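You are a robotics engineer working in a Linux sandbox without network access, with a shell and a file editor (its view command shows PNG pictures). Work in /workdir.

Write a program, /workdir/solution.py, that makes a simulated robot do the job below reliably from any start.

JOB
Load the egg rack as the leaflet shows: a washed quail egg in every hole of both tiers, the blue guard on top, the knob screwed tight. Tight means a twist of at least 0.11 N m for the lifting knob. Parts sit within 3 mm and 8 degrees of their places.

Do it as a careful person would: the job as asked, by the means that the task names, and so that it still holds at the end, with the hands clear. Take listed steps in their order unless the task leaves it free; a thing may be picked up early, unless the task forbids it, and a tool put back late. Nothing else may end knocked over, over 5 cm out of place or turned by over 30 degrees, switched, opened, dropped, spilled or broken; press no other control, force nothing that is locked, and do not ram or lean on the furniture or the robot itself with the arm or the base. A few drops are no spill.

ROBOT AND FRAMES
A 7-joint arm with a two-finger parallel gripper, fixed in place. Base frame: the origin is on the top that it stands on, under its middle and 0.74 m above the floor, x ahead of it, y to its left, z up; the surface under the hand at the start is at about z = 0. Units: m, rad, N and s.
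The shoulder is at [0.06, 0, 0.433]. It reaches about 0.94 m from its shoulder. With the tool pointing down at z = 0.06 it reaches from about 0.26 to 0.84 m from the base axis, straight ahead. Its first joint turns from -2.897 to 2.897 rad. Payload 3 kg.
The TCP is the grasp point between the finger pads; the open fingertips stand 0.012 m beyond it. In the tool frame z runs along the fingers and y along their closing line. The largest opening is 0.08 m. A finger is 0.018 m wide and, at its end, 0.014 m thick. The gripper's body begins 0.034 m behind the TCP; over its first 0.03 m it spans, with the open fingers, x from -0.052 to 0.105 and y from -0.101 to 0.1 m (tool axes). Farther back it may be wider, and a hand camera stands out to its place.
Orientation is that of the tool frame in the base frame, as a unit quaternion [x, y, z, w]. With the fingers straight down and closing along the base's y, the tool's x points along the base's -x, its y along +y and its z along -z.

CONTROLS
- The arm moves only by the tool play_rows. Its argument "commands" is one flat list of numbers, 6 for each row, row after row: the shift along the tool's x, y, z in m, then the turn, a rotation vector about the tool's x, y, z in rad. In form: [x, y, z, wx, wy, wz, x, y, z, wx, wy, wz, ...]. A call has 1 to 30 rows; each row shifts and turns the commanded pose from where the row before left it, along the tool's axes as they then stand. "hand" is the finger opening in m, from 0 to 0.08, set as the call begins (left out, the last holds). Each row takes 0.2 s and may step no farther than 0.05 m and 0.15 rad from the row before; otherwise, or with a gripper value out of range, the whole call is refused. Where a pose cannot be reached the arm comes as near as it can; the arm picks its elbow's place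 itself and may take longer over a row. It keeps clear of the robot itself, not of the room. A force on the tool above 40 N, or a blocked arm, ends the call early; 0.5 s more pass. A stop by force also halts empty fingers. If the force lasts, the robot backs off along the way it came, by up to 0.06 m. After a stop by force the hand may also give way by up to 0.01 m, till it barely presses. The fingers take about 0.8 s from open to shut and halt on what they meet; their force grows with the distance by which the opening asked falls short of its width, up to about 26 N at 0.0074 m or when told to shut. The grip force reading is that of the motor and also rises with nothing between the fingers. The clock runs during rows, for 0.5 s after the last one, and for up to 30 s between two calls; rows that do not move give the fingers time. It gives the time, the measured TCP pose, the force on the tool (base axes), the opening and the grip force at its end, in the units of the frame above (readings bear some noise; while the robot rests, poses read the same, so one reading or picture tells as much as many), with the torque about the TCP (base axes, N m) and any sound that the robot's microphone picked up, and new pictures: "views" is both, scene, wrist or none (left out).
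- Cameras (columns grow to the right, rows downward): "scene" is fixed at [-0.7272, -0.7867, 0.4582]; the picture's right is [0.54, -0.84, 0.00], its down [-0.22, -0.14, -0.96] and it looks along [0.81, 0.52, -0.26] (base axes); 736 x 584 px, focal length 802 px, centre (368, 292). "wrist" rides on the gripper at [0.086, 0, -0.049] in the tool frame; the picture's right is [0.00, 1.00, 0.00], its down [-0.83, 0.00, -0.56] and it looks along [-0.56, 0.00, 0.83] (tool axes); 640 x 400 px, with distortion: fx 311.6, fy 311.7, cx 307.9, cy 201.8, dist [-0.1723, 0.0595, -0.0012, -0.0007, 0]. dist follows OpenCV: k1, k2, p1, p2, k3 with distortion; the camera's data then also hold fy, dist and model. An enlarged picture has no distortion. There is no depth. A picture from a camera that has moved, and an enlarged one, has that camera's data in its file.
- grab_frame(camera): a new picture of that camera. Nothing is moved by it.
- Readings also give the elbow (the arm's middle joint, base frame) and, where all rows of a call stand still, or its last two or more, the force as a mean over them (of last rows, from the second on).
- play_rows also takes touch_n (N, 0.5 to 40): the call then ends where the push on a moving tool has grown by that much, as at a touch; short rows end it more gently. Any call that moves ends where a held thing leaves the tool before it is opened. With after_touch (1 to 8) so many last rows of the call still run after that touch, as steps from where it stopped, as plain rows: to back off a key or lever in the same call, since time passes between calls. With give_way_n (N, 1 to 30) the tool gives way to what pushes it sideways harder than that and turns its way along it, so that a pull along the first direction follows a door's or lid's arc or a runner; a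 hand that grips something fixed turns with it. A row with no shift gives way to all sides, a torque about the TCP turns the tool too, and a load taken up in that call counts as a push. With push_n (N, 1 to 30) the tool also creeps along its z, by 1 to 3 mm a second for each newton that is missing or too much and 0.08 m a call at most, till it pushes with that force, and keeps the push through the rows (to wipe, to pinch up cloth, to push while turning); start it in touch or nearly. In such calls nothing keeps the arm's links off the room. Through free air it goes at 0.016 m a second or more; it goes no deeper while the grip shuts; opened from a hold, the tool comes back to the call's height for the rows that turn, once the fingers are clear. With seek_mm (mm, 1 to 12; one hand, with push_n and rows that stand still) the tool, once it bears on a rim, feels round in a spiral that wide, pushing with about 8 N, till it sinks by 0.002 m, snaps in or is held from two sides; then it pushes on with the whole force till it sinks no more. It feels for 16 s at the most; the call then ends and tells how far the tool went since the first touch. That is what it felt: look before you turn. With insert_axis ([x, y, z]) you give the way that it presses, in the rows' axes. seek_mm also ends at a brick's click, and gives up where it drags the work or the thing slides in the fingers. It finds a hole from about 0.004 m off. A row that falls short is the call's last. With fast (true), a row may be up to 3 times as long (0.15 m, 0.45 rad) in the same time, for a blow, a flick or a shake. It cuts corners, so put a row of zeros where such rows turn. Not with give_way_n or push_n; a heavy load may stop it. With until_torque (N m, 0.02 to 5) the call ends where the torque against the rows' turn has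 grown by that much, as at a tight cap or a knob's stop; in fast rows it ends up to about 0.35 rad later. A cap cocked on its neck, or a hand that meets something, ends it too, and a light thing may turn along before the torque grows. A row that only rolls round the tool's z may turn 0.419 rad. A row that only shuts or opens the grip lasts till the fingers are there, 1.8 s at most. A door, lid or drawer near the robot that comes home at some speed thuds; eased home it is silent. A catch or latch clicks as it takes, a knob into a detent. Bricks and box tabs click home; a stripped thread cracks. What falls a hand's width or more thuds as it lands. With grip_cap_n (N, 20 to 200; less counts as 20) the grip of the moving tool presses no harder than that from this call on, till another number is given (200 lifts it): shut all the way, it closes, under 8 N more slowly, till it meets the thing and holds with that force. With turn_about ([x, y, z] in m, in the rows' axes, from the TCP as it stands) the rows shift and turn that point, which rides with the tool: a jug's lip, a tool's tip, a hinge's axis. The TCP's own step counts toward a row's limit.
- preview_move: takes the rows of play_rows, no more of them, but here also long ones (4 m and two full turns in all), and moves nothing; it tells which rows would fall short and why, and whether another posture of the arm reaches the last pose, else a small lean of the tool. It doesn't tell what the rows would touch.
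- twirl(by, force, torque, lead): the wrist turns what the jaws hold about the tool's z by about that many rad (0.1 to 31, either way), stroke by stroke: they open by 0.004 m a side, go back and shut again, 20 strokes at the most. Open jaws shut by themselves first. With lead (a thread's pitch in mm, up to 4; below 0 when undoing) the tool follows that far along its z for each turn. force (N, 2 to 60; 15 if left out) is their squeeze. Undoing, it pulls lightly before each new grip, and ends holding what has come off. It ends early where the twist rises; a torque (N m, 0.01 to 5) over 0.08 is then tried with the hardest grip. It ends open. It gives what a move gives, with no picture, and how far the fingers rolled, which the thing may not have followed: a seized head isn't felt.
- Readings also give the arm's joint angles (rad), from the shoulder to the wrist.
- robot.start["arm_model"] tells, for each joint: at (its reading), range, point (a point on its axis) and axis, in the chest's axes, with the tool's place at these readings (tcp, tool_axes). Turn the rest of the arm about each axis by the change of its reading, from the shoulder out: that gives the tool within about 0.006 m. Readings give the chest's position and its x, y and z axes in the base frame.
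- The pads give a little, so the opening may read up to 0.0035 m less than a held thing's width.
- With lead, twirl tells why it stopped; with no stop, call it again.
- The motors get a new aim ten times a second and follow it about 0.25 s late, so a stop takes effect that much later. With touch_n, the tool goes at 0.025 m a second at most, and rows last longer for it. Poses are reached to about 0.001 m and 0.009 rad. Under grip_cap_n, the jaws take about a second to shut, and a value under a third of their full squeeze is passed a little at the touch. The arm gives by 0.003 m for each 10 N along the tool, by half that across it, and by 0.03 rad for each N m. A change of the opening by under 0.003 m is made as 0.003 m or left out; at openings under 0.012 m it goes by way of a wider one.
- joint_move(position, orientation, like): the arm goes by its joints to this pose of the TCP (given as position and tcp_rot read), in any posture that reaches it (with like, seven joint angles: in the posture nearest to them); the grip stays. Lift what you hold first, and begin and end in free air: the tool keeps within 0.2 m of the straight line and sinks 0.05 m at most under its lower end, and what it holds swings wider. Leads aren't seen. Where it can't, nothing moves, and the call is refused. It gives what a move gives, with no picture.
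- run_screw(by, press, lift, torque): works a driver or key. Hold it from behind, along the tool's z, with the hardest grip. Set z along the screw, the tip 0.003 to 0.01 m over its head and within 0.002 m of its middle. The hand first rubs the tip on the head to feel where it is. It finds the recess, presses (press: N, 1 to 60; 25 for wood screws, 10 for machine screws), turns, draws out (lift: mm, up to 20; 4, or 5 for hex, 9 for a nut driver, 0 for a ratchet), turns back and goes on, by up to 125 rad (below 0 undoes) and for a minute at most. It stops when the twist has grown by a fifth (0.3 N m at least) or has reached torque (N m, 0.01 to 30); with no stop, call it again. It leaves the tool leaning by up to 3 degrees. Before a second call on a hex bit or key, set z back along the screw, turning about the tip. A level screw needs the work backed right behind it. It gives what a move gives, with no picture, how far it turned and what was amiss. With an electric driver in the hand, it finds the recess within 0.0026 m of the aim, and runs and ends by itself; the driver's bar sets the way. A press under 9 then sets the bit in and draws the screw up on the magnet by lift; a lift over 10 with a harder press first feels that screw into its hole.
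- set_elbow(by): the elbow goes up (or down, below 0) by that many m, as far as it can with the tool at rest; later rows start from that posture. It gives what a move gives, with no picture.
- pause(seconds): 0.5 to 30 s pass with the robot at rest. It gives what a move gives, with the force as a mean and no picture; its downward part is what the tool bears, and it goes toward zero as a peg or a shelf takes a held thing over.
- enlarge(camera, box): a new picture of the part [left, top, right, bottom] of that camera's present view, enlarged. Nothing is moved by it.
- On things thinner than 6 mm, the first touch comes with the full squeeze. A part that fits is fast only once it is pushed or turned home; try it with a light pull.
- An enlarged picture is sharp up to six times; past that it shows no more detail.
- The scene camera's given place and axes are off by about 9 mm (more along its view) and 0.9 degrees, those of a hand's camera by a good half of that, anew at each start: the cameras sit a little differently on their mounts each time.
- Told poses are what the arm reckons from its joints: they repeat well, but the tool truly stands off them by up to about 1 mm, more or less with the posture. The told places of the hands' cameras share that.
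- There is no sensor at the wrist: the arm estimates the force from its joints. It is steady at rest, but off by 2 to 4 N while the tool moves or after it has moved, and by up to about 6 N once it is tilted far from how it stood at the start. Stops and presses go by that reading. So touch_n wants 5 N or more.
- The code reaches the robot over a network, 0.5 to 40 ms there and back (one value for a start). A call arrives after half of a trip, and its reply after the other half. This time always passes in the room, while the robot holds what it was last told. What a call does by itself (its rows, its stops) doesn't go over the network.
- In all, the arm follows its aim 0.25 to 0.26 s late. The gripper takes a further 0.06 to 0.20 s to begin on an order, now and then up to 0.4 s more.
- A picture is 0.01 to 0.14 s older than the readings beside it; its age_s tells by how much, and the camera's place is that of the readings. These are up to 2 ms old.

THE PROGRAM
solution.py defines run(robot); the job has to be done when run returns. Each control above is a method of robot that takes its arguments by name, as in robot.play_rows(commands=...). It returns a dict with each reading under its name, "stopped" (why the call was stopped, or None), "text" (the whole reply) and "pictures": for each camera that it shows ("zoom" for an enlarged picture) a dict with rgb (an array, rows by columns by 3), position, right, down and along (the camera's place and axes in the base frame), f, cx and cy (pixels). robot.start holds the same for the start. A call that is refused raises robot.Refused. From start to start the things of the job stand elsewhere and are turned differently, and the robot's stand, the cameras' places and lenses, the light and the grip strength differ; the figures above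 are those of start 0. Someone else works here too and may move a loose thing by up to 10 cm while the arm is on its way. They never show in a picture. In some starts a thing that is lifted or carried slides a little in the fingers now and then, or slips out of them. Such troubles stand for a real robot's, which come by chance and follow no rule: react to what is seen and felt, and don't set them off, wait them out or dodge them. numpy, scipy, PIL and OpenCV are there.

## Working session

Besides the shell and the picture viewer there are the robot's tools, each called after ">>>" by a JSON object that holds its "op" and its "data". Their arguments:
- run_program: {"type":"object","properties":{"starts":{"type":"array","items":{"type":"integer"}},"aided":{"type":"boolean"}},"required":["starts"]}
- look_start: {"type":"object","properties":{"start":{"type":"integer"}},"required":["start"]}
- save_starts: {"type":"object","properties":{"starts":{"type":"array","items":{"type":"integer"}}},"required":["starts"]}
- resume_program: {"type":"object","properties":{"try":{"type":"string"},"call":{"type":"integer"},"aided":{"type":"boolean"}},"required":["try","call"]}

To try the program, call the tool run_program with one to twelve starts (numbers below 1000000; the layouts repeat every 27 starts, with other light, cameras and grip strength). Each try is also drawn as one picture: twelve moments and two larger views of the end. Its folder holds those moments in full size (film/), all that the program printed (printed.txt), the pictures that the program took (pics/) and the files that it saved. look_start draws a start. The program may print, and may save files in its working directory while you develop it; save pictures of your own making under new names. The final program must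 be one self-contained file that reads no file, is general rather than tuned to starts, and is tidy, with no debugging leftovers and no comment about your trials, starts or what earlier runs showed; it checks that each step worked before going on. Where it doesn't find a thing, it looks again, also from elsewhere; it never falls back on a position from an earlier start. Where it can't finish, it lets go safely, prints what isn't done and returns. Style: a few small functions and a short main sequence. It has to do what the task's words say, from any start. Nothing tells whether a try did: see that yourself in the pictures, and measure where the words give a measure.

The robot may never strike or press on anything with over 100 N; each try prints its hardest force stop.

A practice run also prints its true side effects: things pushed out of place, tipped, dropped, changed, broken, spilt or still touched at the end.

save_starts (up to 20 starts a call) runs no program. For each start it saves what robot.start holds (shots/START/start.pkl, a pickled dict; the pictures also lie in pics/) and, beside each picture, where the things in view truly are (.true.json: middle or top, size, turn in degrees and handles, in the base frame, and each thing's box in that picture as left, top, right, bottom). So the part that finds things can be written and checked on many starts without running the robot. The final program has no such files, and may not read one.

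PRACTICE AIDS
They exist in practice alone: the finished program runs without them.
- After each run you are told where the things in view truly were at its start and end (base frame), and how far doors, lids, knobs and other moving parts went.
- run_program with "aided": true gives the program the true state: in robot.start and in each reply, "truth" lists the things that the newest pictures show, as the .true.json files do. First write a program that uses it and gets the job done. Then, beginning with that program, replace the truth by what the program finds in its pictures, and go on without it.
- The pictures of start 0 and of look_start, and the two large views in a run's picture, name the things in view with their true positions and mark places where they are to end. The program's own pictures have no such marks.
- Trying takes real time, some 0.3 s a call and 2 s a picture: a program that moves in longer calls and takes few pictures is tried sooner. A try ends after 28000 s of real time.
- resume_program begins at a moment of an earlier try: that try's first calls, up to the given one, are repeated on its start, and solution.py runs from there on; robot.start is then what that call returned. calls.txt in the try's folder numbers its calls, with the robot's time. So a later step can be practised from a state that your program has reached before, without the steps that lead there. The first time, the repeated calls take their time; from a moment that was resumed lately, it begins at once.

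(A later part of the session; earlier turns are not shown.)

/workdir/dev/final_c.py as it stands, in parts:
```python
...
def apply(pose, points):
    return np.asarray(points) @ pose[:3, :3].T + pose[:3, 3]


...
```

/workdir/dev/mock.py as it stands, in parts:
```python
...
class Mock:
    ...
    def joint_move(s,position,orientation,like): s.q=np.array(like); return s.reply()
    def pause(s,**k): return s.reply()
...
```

View /workdir/v/a.png

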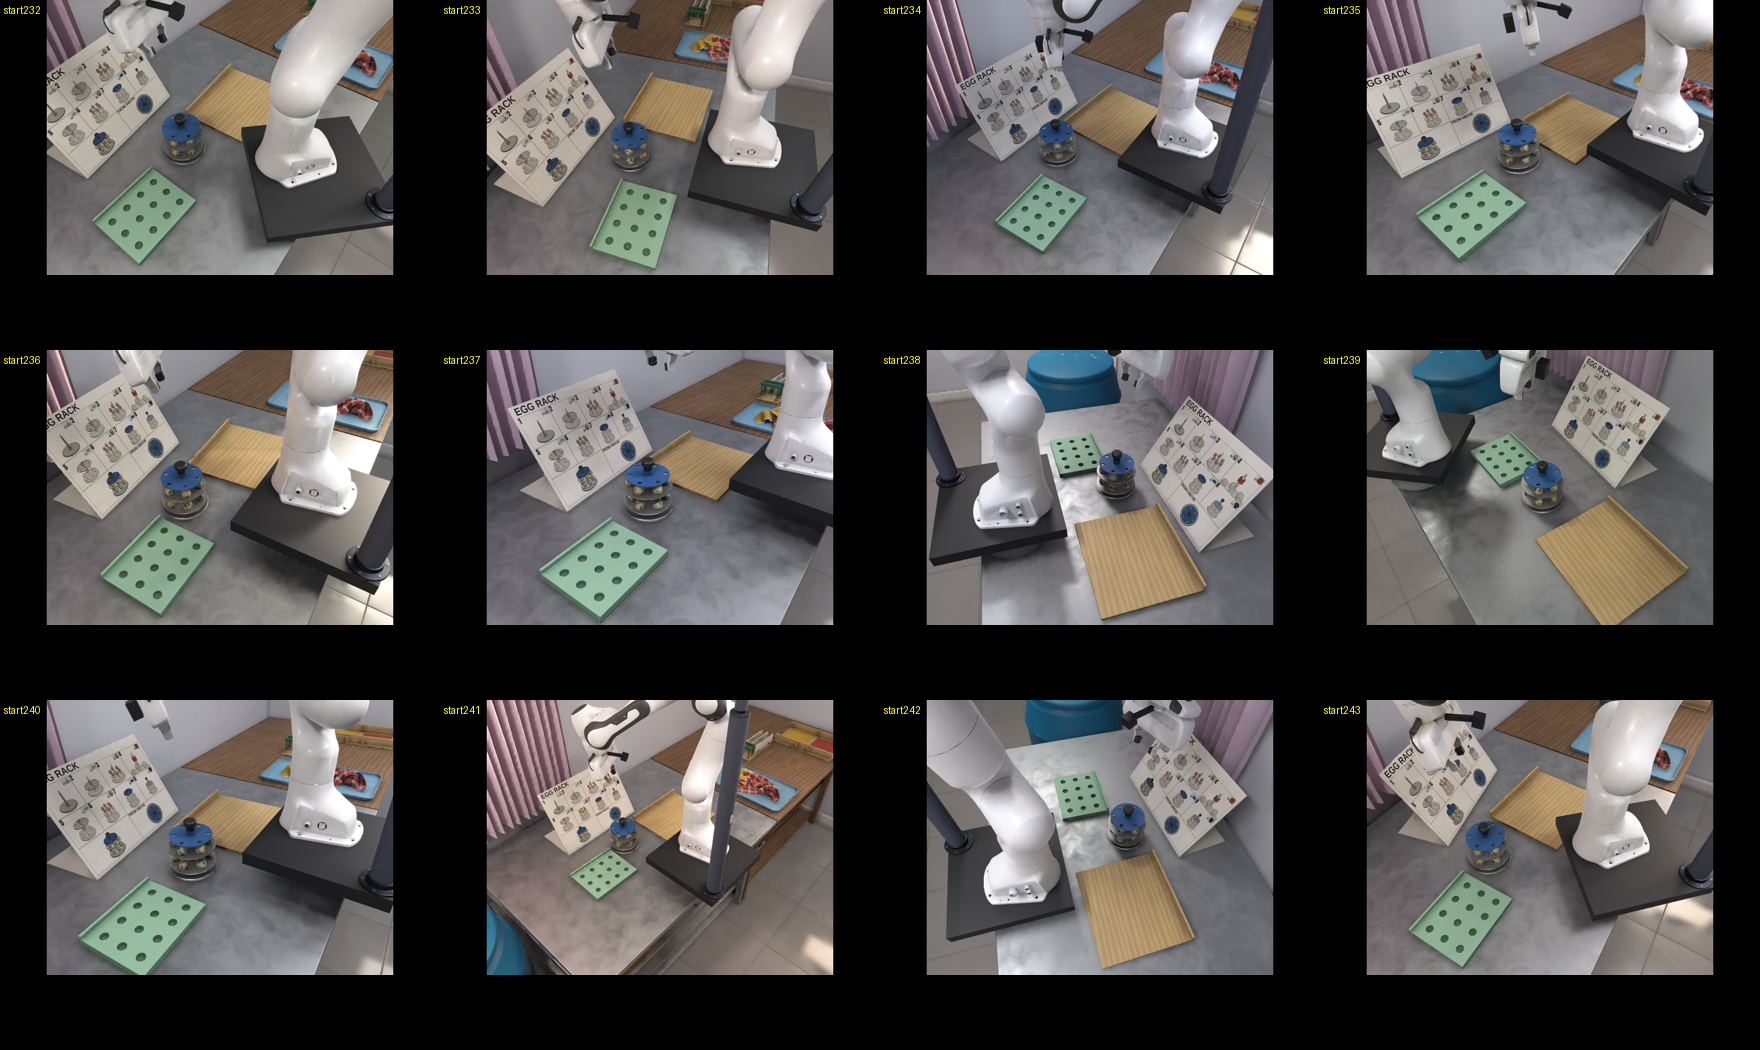

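>>> {"op": "run_program", "data": {"starts": [244,245,246,247,248,249,250,251,252,253,254,255]}}

```text
start 244: the program ran to its end; ended at 1061 s after 777 calls; force stops 0; side effects: none; picture: runs/069_start244/film.png
truly, at the start (base frame, m): egg rack foot middle [0.35, 0.132, 0.067], turned -82.0 degrees; egg tier middle [0.221, -0.054, 0.027], turned -89.0 degrees; washed quail egg middle [0.214, 0.428, 0.03], turned -90.0 degrees; washed quail egg middle [0.214, 0.376, 0.03], turned 0.0 degrees; washed quail egg middle [0.214, 0.324, 0.03], turned 90.0 degrees; washed quail egg middle [0.214, 0.272, 0.03], turned 180.0 degrees; washed quail egg middle [0.266, 0.428, 0.03], turned -90.0 degrees; washed quail egg middle [0.266, 0.376, 0.03], turned 0.0 degrees; egg tier middle [0.223, -0.214, 0.027], turned -89.0 degrees; washed quail egg middle [0.266, 0.324, 0.03], turned 90.0 degrees; washed quail egg middle [0.266, 0.272, 0.03], turned 180.0 degrees; washed quail egg middle [0.318, 0.428, 0.03], turned -90.0 degrees; washed quail egg middle [0.318, 0.376, 0.03], turned 0.0 degrees; washed quail egg middle [0.318, 0.324, 0.03], turned 90.0 degrees; washed quail egg middle [0.318, 0.272, 0.03], turned 180.0 degrees; orange spacer middle [0.407, -0.135, 0.018], turned -89.0 degrees
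truly, at the end (base frame, m): egg rack foot middle [0.35, 0.132, 0.067], turned -80.0 degrees; egg tier middle [0.35, 0.132, 0.089], turned -21.0 degrees; washed quail egg middle [0.306, 0.147, 0.035], turned 66.0 degrees; washed quail egg middle [0.384, 0.162, 0.035], turned 62.0 degrees; washed quail egg middle [0.306, 0.148, 0.085], turned -156.0 degrees; egg tier middle [0.349, 0.132, 0.041], turned -19.0 degrees; washed quail egg middle [0.341, 0.177, 0.036], turned 103.0 degrees; washed quail egg middle [0.357, 0.087, 0.085], turned 170.0 degrees; washed quail egg middle [0.314, 0.103, 0.085], turned 139.0 degrees; washed quail egg middle [0.393, 0.116, 0.085], turned -11.0 degrees; washed quail egg middle [0.342, 0.178, 0.084], turned 103.0 degrees; washed quail egg middle [0.385, 0.161, 0.085], turned 79.0 degrees; blue egg guard middle [0.35, 0.132, 0.114], turned -21.0 degrees; lifting knob middle [0.35, 0.132, 0.137], turned 73.0 degrees; egg rack leaflet middle [0.617, 0.154, 0.133], turned -94.0 degrees; green egg board middle [0.269, 0.35, 0.016], turned -90.0 degrees
The rack is loaded and its knob is tight.

start 245: the program ran to its end; ended at 1025 s after 739 calls; force stops 0; side effects: none; picture: runs/069_start245/film.png
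truly, at the start (base frame, m): egg rack foot middle [0.329, 0.126, 0.067], turned 177.0 degrees; egg tier middle [0.245, -0.043, 0.027], turned -90.0 degrees; washed quail egg middle [0.214, 0.428, 0.03], turned -90.0 degrees; washed quail egg middle [0.214, 0.376, 0.03], turned 0.0 degrees; washed quail egg middle [0.214, 0.324, 0.03], turned 90.0 degrees; washed quail egg middle [0.214, 0.272, 0.03], turned 180.0 degrees; washed quail egg middle [0.266, 0.428, 0.03], turned -90.0 degrees; washed quail egg middle [0.266, 0.376, 0.03], turned 0.0 degrees; egg tier middle [0.245, -0.203, 0.027], turned -90.0 degrees; washed quail egg middle [0.266, 0.324, 0.03], turned 90.0 degrees; washed quail egg middle [0.266, 0.272, 0.03], turned 180.0 degrees; washed quail egg middle [0.318, 0.428, 0.03], turned -90.0 degrees; washed quail egg middle [0.318, 0.376, 0.03], turned 0.0 degrees; washed quail egg middle [0.318, 0.324, 0.03], turned 90.0 degrees; washed quail egg middle [0.318, 0.272, 0.03], turned 180.0 degrees; orange spacer middle [0.412, -0.16, 0.018], turned -165.0 degrees
truly, at the end (base frame, m): egg rack foot middle [0.364, 0.126, 0.067], turned 178.0 degrees; egg tier middle [0.364, 0.126, 0.089], turned -1.0 degrees; washed quail egg middle [0.341, 0.166, 0.035], turned 34.0 degrees; washed quail egg middle [0.34, 0.086, 0.084], turned 31.0 degrees; washed quail egg middle [0.318, 0.126, 0.035], turned -5.0 degrees; egg tier middle [0.364, 0.126, 0.041], turned 0.0 degrees; washed quail egg middle [0.388, 0.166, 0.036], turned 61.0 degrees; washed quail egg middle [0.318, 0.127, 0.085], turned -34.0 degrees; washed quail egg middle [0.41, 0.125, 0.084], turned -96.0 degrees; washed quail egg middle [0.388, 0.165, 0.085], turned 9.0 degrees; washed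 quail egg middle [0.342, 0.166, 0.084], turned 164.0 degrees; washed quail egg middle [0.387, 0.086, 0.085], turned 1.0 degrees; blue egg guard middle [0.364, 0.126, 0.114], turned -61.0 degrees; lifting knob middle [0.364, 0.126, 0.137], turned 2.0 degrees; egg rack leaflet middle [0.618, 0.126, 0.133], turned -88.0 degrees; green egg board middle [0.269, 0.35, 0.016], turned -90.0 degrees
The rack is loaded and its knob is tight.

start 246: the program ran to its end; ended at 1180 s after 874 calls; force stops 0; side effects: none; picture: runs/069_start246/film.png
truly, at the start (base frame, m): egg rack foot middle [0.463, 0.278, 0.067], turned -88.0 degrees; egg tier middle [0.641, 0.237, 0.027], turned 2.0 degrees; washed quail egg middle [0.165, 0.215, 0.03], turned 0.0 degrees; washed quail egg middle [0.217, 0.215, 0.03], turned 90.0 degrees; washed quail egg middle [0.269, 0.215, 0.03], turned -180.0 degrees; washed quail egg middle [0.321, 0.215, 0.03], turned -90.0 degrees; washed quail egg middle [0.165, 0.267, 0.03], turned 0.0 degrees; washed quail egg middle [0.217, 0.267, 0.03], turned 90.0 degrees; egg tier middle [0.801, 0.242, 0.027], turned 2.0 degrees; washed quail egg middle [0.268, 0.267, 0.03], turned 180.0 degrees; washed quail egg middle [0.321, 0.267, 0.03], turned -90.0 degrees; washed quail egg middle [0.164, 0.319, 0.03], turned 0.0 degrees; washed quail egg middle [0.216, 0.319, 0.03], turned 90.0 degrees; washed quail egg middle [0.268, 0.319, 0.03], turned 180.0 degrees; washed quail egg middle [0.32, 0.319, 0.03], turned -90.0 degrees; orange spacer middle [0.733, 0.377, 0.018], turned 102.0 degrees
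truly, at the end (base frame, m): egg rack foot middle [0.463, 0.28, 0.067], turned -93.0 degrees; egg tier middle [0.463, 0.279, 0.041], turned 88.0 degrees; washed quail egg middle [0.504, 0.302, 0.084], turned -94.0 degrees; washed quail egg middle [0.464, 0.326, 0.085], turned 66.0 degrees; washed quail egg middle [0.461, 0.233, 0.036], turned 177.0 degrees; washed quail egg middle [0.503, 0.256, 0.085], turned -37.0 degrees; washed quail egg middle [0.424, 0.303, 0.085], turned 106.0 degrees; egg tier middle [0.463, 0.28, 0.089], turned 89.0 degrees; washed quail egg middle [0.504, 0.301, 0.035], turned -8.0 degrees; washed quail egg middle [0.502, 0.255, 0.035], turned 38.0 degrees; washed quail egg middle [0.423, 0.257, 0.084], turned -52.0 degrees; washed quail egg middle [0.463, 0.234, 0.085], turned 116.0 degrees; blue egg guard middle [0.463, 0.28, 0.114], turned -33.0 degrees; lifting knob middle [0.463, 0.28, 0.137], turned -11.0 degrees; green egg board middle [0.244, 0.271, 0.016], turned 0.0 degrees
The rack is loaded and its knob is tight.

start 247: the program ran to its end; ended at 1234 s after 921 calls; force stops 0; side effects: none; picture: runs/069_start247/film.png
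truly, at the start (base frame, m): egg rack foot middle [0.348, -0.08, 0.067], turned -145.0 degrees; egg tier middle [0.15, -0.176, 0.027], turned -137.0 degrees; washed quail egg middle [0.489, 0.187, 0.03], turned -135.0 degrees; washed quail egg middle [0.453, 0.15, 0.03], turned -45.0 degrees; washed quail egg middle [0.416, 0.113, 0.03], turned 45.0 degrees; washed quail egg middle [0.379, 0.076, 0.03], turned 135.0 degrees; washed quail egg middle [0.526, 0.15, 0.03], turned -135.0 degrees; washed quail egg middle [0.489, 0.113, 0.03], turned -45.0 degrees; egg tier middle [0.034, -0.286, 0.027], turned -137.0 degrees; washed quail egg middle [0.453, 0.076, 0.03], turned 45.0 degrees; washed quail egg middle [0.416, 0.04, 0.03], turned 135.0 degrees; washed quail egg middle [0.563, 0.113, 0.03], turned -135.0 degrees; washed quail egg middle [0.526, 0.076, 0.03], turned -45.0 degrees; washed quail egg middle [0.489, 0.04, 0.03], turned 45.0 degrees; washed quail egg middle [0.452, 0.003, 0.03], turned 135.0 degrees; orange spacer middle [0.15, -0.338, 0.018], turned -134.0 degrees
truly, at the end (base frame, m): egg rack foot middle [0.372, -0.089, 0.067], turned -145.0 degrees; egg tier middle [0.372, -0.089, 0.089], turned -89.0 degrees; washed quail egg middle [0.331, -0.068, 0.036], turned 136.0 degrees; washed quail egg middle [0.334, -0.114, 0.035], turned 42.0 degrees; egg tier middle [0.372, -0.089, 0.041], turned -87.0 degrees; washed quail egg middle [0.331, -0.067, 0.084], turned 128.0 degrees; washed quail egg middle [0.371, -0.043, 0.085], turned 77.0 degrees; washed quail egg middle [0.373, -0.135, 0.084], turned -98.0 degrees; washed quail egg middle [0.411, -0.065, 0.085], turned 11.0 degrees; washed quail egg middle [0.332, -0.113, 0.085], turned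 -154.0 degrees; washed quail egg middle [0.412, -0.111, 0.084], turned 40.0 degrees; blue egg guard middle [0.372, -0.089, 0.114], turned -86.0 degrees; lifting knob middle [0.372, -0.089, 0.137], turned 86.0 degrees; egg rack leaflet middle [0.567, -0.311, 0.133], turned -131.0 degrees; green egg board middle [0.473, 0.093, 0.016], turned -135.0 degrees
The rack is loaded and its knob is tight.

start 248: the program ran to its end; ended at 1113 s after 821 calls; force stops 0; side effects: none; picture: runs/069_start248/film.png
truly, at the start (base frame, m): egg rack foot middle [0.338, -0.142, 0.067], turned -146.0 degrees; egg tier middle [0.141, -0.216, 0.027], turned -141.0 degrees; washed quail egg middle [0.454, 0.151, 0.03], turned -135.0 degrees; washed quail egg middle [0.417, 0.114, 0.03], turned -45.0 degrees; washed quail egg middle [0.381, 0.078, 0.03], turned 45.0 degrees; washed quail egg middle [0.344, 0.041, 0.03], turned 135.0 degrees; washed quail egg middle [0.491, 0.114, 0.03], turned -135.0 degrees; washed quail egg middle [0.454, 0.078, 0.03], turned -45.0 degrees; egg tier middle [0.017, -0.317, 0.027], turned -141.0 degrees; washed quail egg middle [0.417, 0.041, 0.03], turned 45.0 degrees; washed quail egg middle [0.38, 0.004, 0.03], turned 135.0 degrees; washed quail egg middle [0.527, 0.078, 0.03], turned -135.0 degrees; washed quail egg middle [0.491, 0.041, 0.03], turned -45.0 degrees; washed quail egg middle [0.454, 0.004, 0.03], turned 45.0 degrees; washed quail egg middle [0.417, -0.033, 0.03], turned 135.0 degrees; orange spacer middle [0.126, -0.406, 0.018], turned -138.0 degrees
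truly, at the end (base frame, m): egg rack foot middle [0.338, -0.142, 0.067], turned -147.0 degrees; egg tier middle [0.338, -0.142, 0.089], turned -148.0 degrees; washed quail egg middle [0.298, -0.12, 0.085], turned 54.0 degrees; washed quail egg middle [0.299, -0.166, 0.084], turned 22.0 degrees; washed quail egg middle [0.377, -0.116, 0.035], turned -66.0 degrees; egg tier middle [0.338, -0.142, 0.041], turned -146.0 degrees; washed quail egg middle [0.297, -0.121, 0.035], turned -109.0 degrees; washed quail egg middle [0.335, -0.096, 0.036], turned -163.0 degrees; washed quail egg middle [0.377, -0.118, 0.084], turned -115.0 degrees; washed quail egg middle [0.34, -0.188, 0.085], turned -14.0 degrees; washed quail egg middle [0.337, -0.096, 0.085], turned 168.0 degrees; washed quail egg middle [0.379, -0.164, 0.085], turned -53.0 degrees; blue egg guard middle [0.338, -0.142, 0.114], turned -147.0 degrees; lifting knob middle [0.338, -0.142, 0.137], turned 50.0 degrees; egg rack leaflet middle [0.456, -0.392, 0.133], turned -136.0 degrees; green egg board middle [0.439, 0.055, 0.016], turned -135.0 degrees
The rack is loaded and its knob is tight.

start 249: the program ran to its end; ended at 1101 s after 801 calls; force stops 0; side effects: none; picture: runs/069_start249/film.png
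truly, at the start (base frame, m): egg rack foot middle [0.382, 0.089, 0.067], turned 91.0 degrees; egg tier middle [0.253, -0.092, 0.027], turned -89.0 degrees; washed quail egg middle [0.214, 0.378, 0.03], turned -90.0 degrees; washed quail egg middle [0.214, 0.326, 0.03], turned 0.0 degrees; washed quail egg middle [0.214, 0.274, 0.03], turned 90.0 degrees; washed quail egg middle [0.214, 0.222, 0.03], turned 180.0 degrees; washed quail egg middle [0.266, 0.378, 0.03], turned -90.0 degrees; washed quail egg middle [0.266, 0.326, 0.03], turned 0.0 degrees; egg tier middle [0.255, -0.252, 0.027], turned -89.0 degrees; washed quail egg middle [0.266, 0.274, 0.03], turned 90.0 degrees; washed quail egg middle [0.266, 0.222, 0.03], turned 180.0 degrees; washed quail egg middle [0.318, 0.378, 0.03], turned -90.0 degrees; washed quail egg middle [0.318, 0.326, 0.03], turned 0.0 degrees; washed quail egg middle [0.318, 0.274, 0.03], turned 90.0 degrees; washed quail egg middle [0.318, 0.222, 0.03], turned 180.0 degrees; orange spacer middle [0.375, -0.193, 0.018], turned -1.0 degrees
truly, at the end (base frame, m): egg rack foot middle [0.382, 0.089, 0.067], turned 91.0 degrees; egg tier middle [0.382, 0.089, 0.089], turned 32.0 degrees; washed quail egg middle [0.383, 0.135, 0.036], turned -116.0 degrees; washed quail egg middle [0.383, 0.043, 0.085], turned 139.0 degrees; washed quail egg middle [0.343, 0.113, 0.035], turned 101.0 degrees; washed quail egg middle [0.421, 0.113, 0.084], turned 71.0 degrees; egg tier middle [0.382, 0.089, 0.041], turned -31.0 degrees; washed quail egg middle [0.342, 0.11, 0.085], turned -31.0 degrees; washed quail egg middle [0.423, 0.067, 0.085], turned -3.0 degrees; washed quail egg middle [0.343, 0.065, 0.084], turned -17.0 degrees; washed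 quail egg middle [0.381, 0.135, 0.085], turned 59.0 degrees; blue egg guard middle [0.382, 0.089, 0.114], turned -31.0 degrees; lifting knob middle [0.382, 0.089, 0.137], turned -90.0 degrees; egg rack leaflet middle [0.616, 0.135, 0.133], turned -80.0 degrees; green egg board middle [0.27, 0.299, 0.016], turned -90.0 degrees
The rack is loaded and its knob is tight.

start 250: the program ran to its end; ended at 1078 s after 785 calls; force stops 0; side effects: none; picture: runs/069_start250/film.png
truly, at the start (base frame, m): egg rack foot middle [0.347, 0.12, 0.067], turned -80.0 degrees; egg tier middle [0.254, -0.071, 0.027], turned -92.0 degrees; washed quail egg middle [0.214, 0.428, 0.03], turned -90.0 degrees; washed quail egg middle [0.214, 0.376, 0.03], turned 0.0 degrees; washed quail egg middle [0.214, 0.324, 0.03], turned 90.0 degrees; washed quail egg middle [0.214, 0.272, 0.03], turned 180.0 degrees; washed quail egg middle [0.266, 0.428, 0.03], turned -90.0 degrees; washed quail egg middle [0.266, 0.376, 0.03], turned 0.0 degrees; egg tier middle [0.247, -0.23, 0.027], turned -92.0 degrees; washed quail egg middle [0.266, 0.324, 0.03], turned 90.0 degrees; washed quail egg middle [0.266, 0.272, 0.03], turned 180.0 degrees; washed quail egg middle [0.318, 0.428, 0.03], turned -90.0 degrees; washed quail egg middle [0.318, 0.376, 0.03], turned 0.0 degrees; washed quail egg middle [0.318, 0.324, 0.03], turned 90.0 degrees; washed quail egg middle [0.318, 0.272, 0.03], turned 180.0 degrees; orange spacer middle [0.41, -0.281, 0.018], turned 116.0 degrees
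truly, at the end (base frame, m): egg rack foot middle [0.346, 0.121, 0.067], turned -83.0 degrees; egg tier middle [0.346, 0.121, 0.089], turned -23.0 degrees; washed quail egg middle [0.309, 0.094, 0.035], turned 32.0 degrees; washed quail egg middle [0.352, 0.075, 0.036], turned -68.0 degrees; washed quail egg middle [0.304, 0.139, 0.035], turned 161.0 degrees; washed quail egg middle [0.304, 0.139, 0.084], turned -167.0 degrees; washed quail egg middle [0.389, 0.102, 0.035], turned -110.0 degrees; egg tier middle [0.347, 0.121, 0.041], turned 36.0 degrees; washed quail egg middle [0.352, 0.075, 0.085], turned 162.0 degrees; washed quail egg middle [0.31, 0.093, 0.085], turned 138.0 degrees; washed quail egg middle [0.389, 0.102, 0.084], turned 8.0 degrees; washed quail egg middle [0.341, 0.166, 0.085], turned 138.0 degrees; washed quail egg middle [0.383, 0.148, 0.084], turned 109.0 degrees; blue egg guard middle [0.347, 0.121, 0.114], turned -23.0 degrees; lifting knob middle [0.346, 0.121, 0.137], turned -82.0 degrees; egg rack leaflet middle [0.589, 0.14, 0.133], turned -90.0 degrees
The rack is loaded and its knob is tight.

start 251: the program ran to its end; ended at 1216 s after 897 calls; force stops 0; side effects: none; picture: runs/069_start251/film.png
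truly, at the start (base frame, m): egg rack foot middle [0.327, -0.157, 0.067], turned 135.0 degrees; egg tier middle [0.131, -0.214, 0.027], turned -141.0 degrees; washed quail egg middle [0.458, 0.152, 0.03], turned -136.0 degrees; washed quail egg middle [0.421, 0.116, 0.03], turned -46.0 degrees; washed quail egg middle [0.383, 0.08, 0.03], turned 44.0 degrees; washed quail egg middle [0.345, 0.044, 0.03], turned 134.0 degrees; washed quail egg middle [0.494, 0.115, 0.03], turned -136.0 degrees; washed quail egg middle [0.457, 0.079, 0.03], turned -46.0 degrees; egg tier middle [0.007, -0.315, 0.027], turned -141.0 degrees; washed quail egg middle [0.419, 0.043, 0.03], turned 44.0 degrees; washed quail egg middle [0.382, 0.007, 0.03], turned 134.0 degrees; washed quail egg middle [0.53, 0.078, 0.03], turned -136.0 degrees; washed quail egg middle [0.493, 0.041, 0.03], turned -46.0 degrees; washed quail egg middle [0.455, 0.006, 0.03], turned 44.0 degrees; washed quail egg middle [0.418, -0.031, 0.03], turned 134.0 degrees; orange spacer middle [0.116, -0.414, 0.018], turned 19.0 degrees
truly, at the end (base frame, m): egg rack foot middle [0.327, -0.157, 0.067], turned 134.0 degrees; egg tier middle [0.327, -0.156, 0.089], turned -45.0 degrees; washed quail egg middle [0.282, -0.168, 0.085], turned 25.0 degrees; washed quail egg middle [0.294, -0.124, 0.035], turned 176.0 degrees; washed quail egg middle [0.372, -0.145, 0.035], turned -55.0 degrees; egg tier middle [0.327, -0.156, 0.041], turned -45.0 degrees; washed quail egg middle [0.339, -0.112, 0.036], turned 67.0 degrees; washed quail egg middle [0.294, -0.124, 0.085], turned -41.0 degrees; washed quail egg middle [0.339, -0.112, 0.085], turned -116.0 degrees; washed quail egg middle [0.314, -0.201, 0.085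], turned -77.0 degrees; washed quail egg middle [0.371, -0.144, 0.085], turned 62.0 degrees; washed quail egg middle [0.359, -0.189, 0.085], turned 152.0 degrees; blue egg guard middle [0.327, -0.156, 0.114], turned -107.0 degrees; lifting knob middle [0.327, -0.157, 0.137], turned 93.0 degrees; egg rack leaflet middle [0.553, -0.274, 0.133], turned -137.0 degrees; green egg board middle [0.441, 0.057, 0.016], turned -136.0 degrees
The rack is loaded and its knob is tight.

start 252: the program ran to its end; ended at 1041 s after 759 calls; force stops 0; side effects: none; picture: runs/069_start252/film.png
truly, at the start (base frame, m): egg rack foot middle [0.376, -0.063, 0.067], turned -135.0 degrees; egg tier middle [0.213, -0.148, 0.027], turned -138.0 degrees; washed quail egg middle [0.527, 0.225, 0.03], turned -136.0 degrees; washed quail egg middle [0.49, 0.189, 0.03], turned -46.0 degrees; washed quail egg middle [0.453, 0.153, 0.03], turned 44.0 degrees; washed quail egg middle [0.416, 0.117, 0.03], turned 134.0 degrees; washed quail egg middle [0.564, 0.188, 0.03], turned -136.0 degrees; washed quail egg middle [0.526, 0.152, 0.03], turned -46.0 degrees; egg tier middle [0.094, -0.255, 0.027], turned -138.0 degrees; washed quail egg middle [0.489, 0.116, 0.03], turned 44.0 degrees; washed quail egg middle [0.452, 0.08, 0.03], turned 134.0 degrees; washed quail egg middle [0.6, 0.151, 0.03], turned -136.0 degrees; washed quail egg middle [0.563, 0.115, 0.03], turned -46.0 degrees; washed quail egg middle [0.526, 0.079, 0.03], turned 44.0 degrees; washed quail egg middle [0.488, 0.042, 0.03], turned 134.0 degrees; orange spacer middle [0.233, -0.306, 0.018], turned -82.0 degrees
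truly, at the end (base frame, m): egg rack foot middle [0.376, -0.064, 0.067], turned -135.0 degrees; egg tier middle [0.376, -0.063, 0.089], turned -136.0 degrees; washed quail egg middle [0.332, -0.051, 0.084], turned 86.0 degrees; washed quail egg middle [0.363, -0.019, 0.035], turned 102.0 degrees; washed quail egg middle [0.343, -0.095, 0.085], turned 163.0 degrees; washed quail egg middle [0.407, -0.03, 0.036], turned -41.0 degrees; egg tier middle [0.376, -0.063, 0.041], turned -74.0 degrees; washed quail egg middle [0.409, -0.031, 0.084], turned -104.0 degrees; washed quail egg middle [0.42, -0.076, 0.085], turned -26.0 degrees; washed quail egg middle [0.364, -0.019, 0.084], turned 129.0 degrees; washed quail egg middle [0.387, -0.108, 0.084], turned 128.0 degrees; blue egg guard middle [0.376, -0.064, 0.114], turned -136.0 degrees; lifting knob middle [0.376, -0.064, 0.137], turned 43.0 degrees; egg rack leaflet middle [0.67, -0.188, 0.133], turned -131.0 degrees; green egg board middle [0.511, 0.132, 0.016], turned -136.0 degrees
The rack is loaded and its knob is tight.

start 253: the program ran to its end; ended at 1065 s after 772 calls; force stops 0; side effects: none; picture: runs/069_start253/film.png
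truly, at the start (base frame, m): egg rack foot middle [0.385, 0.13, 0.067], turned 22.0 degrees; egg tier middle [0.228, -0.074, 0.027], turned -94.0 degrees; washed quail egg middle [0.214, 0.428, 0.03], turned -90.0 degrees; washed quail egg middle [0.214, 0.376, 0.03], turned 0.0 degrees; washed quail egg middle [0.214, 0.324, 0.03], turned 90.0 degrees; washed quail egg middle [0.214, 0.272, 0.03], turned 180.0 degrees; washed quail egg middle [0.266, 0.428, 0.03], turned -90.0 degrees; washed quail egg middle [0.266, 0.376, 0.03], turned 0.0 degrees; egg tier middle [0.217, -0.234, 0.027], turned -94.0 degrees; washed quail egg middle [0.266, 0.324, 0.03], turned 90.0 degrees; washed quail egg middle [0.266, 0.272, 0.03], turned 180.0 degrees; washed quail egg middle [0.318, 0.428, 0.03], turned -90.0 degrees; washed quail egg middle [0.318, 0.376, 0.03], turned 0.0 degrees; washed quail egg middle [0.318, 0.324, 0.03], turned 90.0 degrees; washed quail egg middle [0.318, 0.272, 0.03], turned 180.0 degrees; orange spacer middle [0.404, -0.219, 0.018], turned 19.0 degrees
truly, at the end (base frame, m): egg rack foot middle [0.384, 0.13, 0.067], turned 24.0 degrees; egg tier middle [0.385, 0.13, 0.089], turned 24.0 degrees; washed quail egg middle [0.348, 0.157, 0.035], turned -76.0 degrees; washed quail egg middle [0.342, 0.111, 0.035], turned -161.0 degrees; washed quail egg middle [0.38, 0.084, 0.084], turned 59.0 degrees; washed quail egg middle [0.39, 0.175, 0.036], turned -10.0 degrees; egg tier middle [0.385, 0.13, 0.041], turned -156.0 degrees; washed quail egg middle [0.343, 0.111, 0.084], turned -73.0 degrees; washed quail egg middle [0.389, 0.175, 0.084], turned -69.0 degrees; washed quail egg middle [0.427, 0.148, 0.084], turned 16.0 degrees; washed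 quail egg middle [0.347, 0.157, 0.085], turned -177.0 degrees; washed quail egg middle [0.422, 0.103, 0.085], turned -157.0 degrees; blue egg guard middle [0.384, 0.13, 0.114], turned -37.0 degrees; lifting knob middle [0.384, 0.13, 0.137], turned 53.0 degrees; egg rack leaflet middle [0.619, 0.086, 0.133], turned -86.0 degrees
The rack is loaded and its knob is tight.

start 254: the program ran to its end; ended at 1033 s after 750 calls; force stops 0; side effects: none; picture: runs/069_start254/film.png
truly, at the start (base frame, m): egg rack foot middle [0.339, -0.141, 0.067], turned -33.0 degrees; egg tier middle [0.134, -0.2, 0.027], turned -141.0 degrees; washed quail egg middle [0.454, 0.151, 0.03], turned -135.0 degrees; washed quail egg middle [0.417, 0.114, 0.03], turned -45.0 degrees; washed quail egg middle [0.381, 0.078, 0.03], turned 45.0 degrees; washed quail egg middle [0.344, 0.041, 0.03], turned 135.0 degrees; washed quail egg middle [0.491, 0.114, 0.03], turned -135.0 degrees; washed quail egg middle [0.454, 0.078, 0.03], turned -45.0 degrees; egg tier middle [0.01, -0.301, 0.027], turned -141.0 degrees; washed quail egg middle [0.417, 0.041, 0.03], turned 45.0 degrees; washed quail egg middle [0.38, 0.004, 0.03], turned 135.0 degrees; washed quail egg middle [0.527, 0.078, 0.03], turned -135.0 degrees; washed quail egg middle [0.491, 0.041, 0.03], turned -45.0 degrees; washed quail egg middle [0.454, 0.004, 0.03], turned 45.0 degrees; washed quail egg middle [0.417, -0.033, 0.03], turned 135.0 degrees; orange spacer middle [0.125, -0.352, 0.018], turned 159.0 degrees
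truly, at the end (base frame, m): egg rack foot middle [0.339, -0.141, 0.067], turned -33.0 degrees; egg tier middle [0.339, -0.141, 0.089], turned -94.0 degrees; washed quail egg middle [0.297, -0.159, 0.035], turned -166.0 degrees; washed quail egg middle [0.301, -0.115, 0.084], turned -143.0 degrees; washed quail egg middle [0.298, -0.161, 0.085], turned 12.0 degrees; washed quail egg middle [0.334, -0.186, 0.035], turned -165.0 degrees; washed quail egg middle [0.302, -0.113, 0.035], turned 152.0 degrees; egg tier middle [0.339, -0.141, 0.041], turned -156.0 degrees; washed quail egg middle [0.38, -0.121, 0.085], turned -125.0 degrees; washed quail egg middle [0.336, -0.186, 0.084], turned -11.0 degrees; washed quail egg middle [0.342, -0.095, 0.084], turned 79.0 degrees; washed quail egg middle [0.377, -0.166, 0.085], turned 176.0 degrees; blue egg guard middle [0.339, -0.141, 0.114], turned -96.0 degrees; lifting knob middle [0.339, -0.141, 0.137], turned -174.0 degrees; egg rack leaflet middle [0.528, -0.327, 0.133], turned -134.0 degrees; green egg board middle [0.438, 0.056, 0.016], turned -135.0 degrees
The rack is loaded and its knob is tight.

start 255: the program ran to its end; ended at 1031 s after 757 calls; force stops 0; side effects: none; picture: runs/069_start255/film.png
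truly, at the start (base frame, m): egg rack foot middle [0.275, 0.331, 0.067], turned -91.0 degrees; egg tier middle [0.238, 0.121, 0.027], turned -85.0 degrees; washed quail egg middle [0.214, 0.628, 0.03], turned -90.0 degrees; washed quail egg middle [0.214, 0.576, 0.03], turned 0.0 degrees; washed quail egg middle [0.214, 0.524, 0.03], turned 90.0 degrees; washed quail egg middle [0.214, 0.472, 0.03], turned 180.0 degrees; washed quail egg middle [0.266, 0.628, 0.03], turned -90.0 degrees; washed quail egg middle [0.266, 0.576, 0.03], turned 0.0 degrees; egg tier middle [0.252, -0.038, 0.027], turned -85.0 degrees; washed quail egg middle [0.266, 0.524, 0.03], turned 90.0 degrees; washed quail egg middle [0.266, 0.472, 0.03], turned 180.0 degrees; washed quail egg middle [0.318, 0.628, 0.03], turned -90.0 degrees; washed quail egg middle [0.318, 0.576, 0.03], turned 0.0 degrees; washed quail egg middle [0.318, 0.524, 0.03], turned 90.0 degrees; washed quail egg middle [0.318, 0.472, 0.03], turned 180.0 degrees; orange spacer middle [0.35, -0.071, 0.018], turned 101.0 degrees
truly, at the end (base frame, m): egg rack foot middle [0.275, 0.331, 0.067], turned -92.0 degrees; egg tier middle [0.275, 0.331, 0.089], turned -89.0 degrees; washed quail egg middle [0.235, 0.307, 0.084], turned 85.0 degrees; washed quail egg middle [0.275, 0.284, 0.035], turned -36.0 degrees; washed quail egg middle [0.315, 0.307, 0.036], turned 118.0 degrees; washed quail egg middle [0.276, 0.285, 0.085], turned -150.0 degrees; egg tier middle [0.275, 0.331, 0.041], turned -30.0 degrees; washed quail egg middle [0.235, 0.308, 0.036], turned -150.0 degrees; washed quail egg middle [0.314, 0.354, 0.084], turned -97.0 degrees; washed quail egg middle [0.274, 0.377, 0.084], turned 37.0 degrees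; washed quail egg middle [0.235, 0.353, 0.085], turned -178.0 degrees; washed quail egg middle [0.315, 0.309, 0.084], turned 174.0 degrees; blue egg guard middle [0.275, 0.331, 0.114], turned -30.0 degrees; lifting knob middle [0.275, 0.331, 0.137], turned -94.0 degrees
The rack is loaded and its knob is tight.
```

```bash
cd /workdir && cmp solution.py dev/final_c.py && cat > dev/check_end.py <<'E'
import numpy as np
from scipy.spatial.transform import Rotation as R
def run(robot):
    T = robot.grab_frame(camera='scene')['truth'] + robot.grab_frame(camera='wrist')['truth']
    foot = next(t for t in T if t['name'] == 'egg rack foot'); c = np.array(foot['centre'])
    out = np.arctan2(c[1], c[0] - 0.06)
    home = robot.pause(seconds=0.5)
    for b in (-75, 75, -115, 115):
        yaw = out + np.radians(b)
        rot = R.from_rotvec([0, 0, yaw]) * R.from_rotvec([0, np.pi - 0.25, 0])
        pos = c + [0, 0, -0.02] - 0.52 * rot.apply([-0.56, 0, 0.83]) - rot.apply([0.086, 0, -0.049])
        try:
            robot.joint_move(position=pos.tolist(), orientation=rot.as_quat().tolist())
            T += robot.grab_frame(camera='wrist')['truth']
        except robot.Refused: pass
        eggs = {(int(t['centre'][2] > 0.06), int(round(np.degrees(np.arctan2(*(t['centre'] - c)[1::-1])) - foot['yaw']) / 60 + 12.5) % 6): t for t in T if 'quail' in t['name']}
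        if len(eggs) == 12: break
    print('eggs seen', len(eggs), 'tilts', [eggs[k]['tilt'] for k in sorted(eggs)], 'radius mm', [round(1000 * float(f(np.linalg.norm((t['centre'] - c)[:2]) for t in eggs.values())), 1) for f in (min, max)])
    print('others', {(t['name'][:12], t['centre'][2], t['tilt']) for t in T if any(w in t['name'] for w in ('egg tier', 'spacer', 'guard', 'knob'))})
E
cp dev/check_end.py solution.py; for s in 246 247 248 249 250 251 252 253 254 255; do echo $s $(tail -1 runs/069_start$s/calls.txt); done
```

```text
246 874 1179.8 s grab_frame
247 921 1233.8 s grab_frame
248 821 1113.5 s grab_frame
249 801 1100.9 s grab_frame
250 785 1077.8 s grab_frame
251 897 1216.2 s grab_frame
252 759 1041.1 s grab_frame
253 772 1065.0 s grab_frame
254 750 1032.6 s grab_frame
255 754 1031.2 s grab_frame
```

>>> {"op": "resume_program", "data": {"try": "069_start255", "call": 757, "aided": true}}

```text
refused: call: 1 to 754 in that try
```

>>> {"op": "resume_program", "data": {"try": "069_start255", "call": 754, "aided": true}}

```text
start 255: the program ran to its end; ended at 1041 s after 7 calls; force stops 0; side effects: none; picture: runs/070_start255/film.png
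truly, at the start (base frame, m): egg rack foot middle [0.275, 0.331, 0.067], turned -91.0 degrees; egg tier middle [0.238, 0.121, 0.027], turned -85.0 degrees; washed quail egg middle [0.214, 0.628, 0.03], turned -90.0 degrees; washed quail egg middle [0.214, 0.576, 0.03], turned 0.0 degrees; washed quail egg middle [0.214, 0.524, 0.03], turned 90.0 degrees; washed quail egg middle [0.214, 0.472, 0.03], turned 180.0 degrees; washed quail egg middle [0.266, 0.628, 0.03], turned -90.0 degrees; washed quail egg middle [0.266, 0.576, 0.03], turned 0.0 degrees; egg tier middle [0.252, -0.038, 0.027], turned -85.0 degrees; washed quail egg middle [0.266, 0.524, 0.03], turned 90.0 degrees; washed quail egg middle [0.266, 0.472, 0.03], turned 180.0 degrees; washed quail egg middle [0.318, 0.628, 0.03], turned -90.0 degrees; washed quail egg middle [0.318, 0.576, 0.03], turned 0.0 degrees; washed quail egg middle [0.318, 0.524, 0.03], turned 90.0 degrees; washed quail egg middle [0.318, 0.472, 0.03], turned 180.0 degrees; orange spacer middle [0.35, -0.071, 0.018], turned 101.0 degrees
truly, at the end (base frame, m): egg rack foot middle [0.275, 0.331, 0.067], turned -93.0 degrees; egg tier middle [0.275, 0.331, 0.089], turned -90.0 degrees; washed quail egg middle [0.316, 0.352, 0.036], turned -27.0 degrees; washed quail egg middle [0.273, 0.284, 0.035], turned -37.0 degrees; washed quail egg middle [0.314, 0.306, 0.036], turned 118.0 degrees; washed quail egg middle [0.275, 0.285, 0.085], turned -151.0 degrees; egg tier middle [0.275, 0.33, 0.041], turned -32.0 degrees; washed quail egg middle [0.315, 0.353, 0.084], turned -95.0 degrees; washed quail egg middle [0.315, 0.308, 0.084], turned 172.0 degrees; blue egg guard middle [0.275, 0.331, 0.114], turned -31.0 degrees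; lifting knob middle [0.275, 0.331, 0.137], turned -97.0 degrees; tier board middle [0.31, 0.047, 0.016], turned -85.0 degrees; egg rack leaflet middle [0.613, 0.402, 0.133], turned -80.0 degrees
eggs seen 12 tilts [0, 4, 6, 1, 5, 4, 4, 1, 2, 2, 6, 1] radius mm [45.0, 47.0]
others {('egg tier', 0.089, 0), ('lifting knob', 0.137, 0), ('egg tier', 0.041, 0), ('blue egg gua', 0.114, 0)}
```

```bash
cd /workdir && { cat dev/final_c.py; echo; echo "job = run"; sed 's/^def run(robot):/def run(robot):\n    job(robot)/' dev/check_end.py; } > solution.py && python3 -c "import ast;ast.parse(open('solution.py').read())" && tail -22 solution.py | head -8
```

```text
job = run
import numpy as np
from scipy.spatial.transform import Rotation as R
def run(robot):
    job(robot)
    T = robot.grab_frame(camera='scene')['truth'] + robot.grab_frame(camera='wrist')['truth']
    foot = next(t for t in T if t['name'] == 'egg rack foot'); c = np.array(foot['centre'])
```

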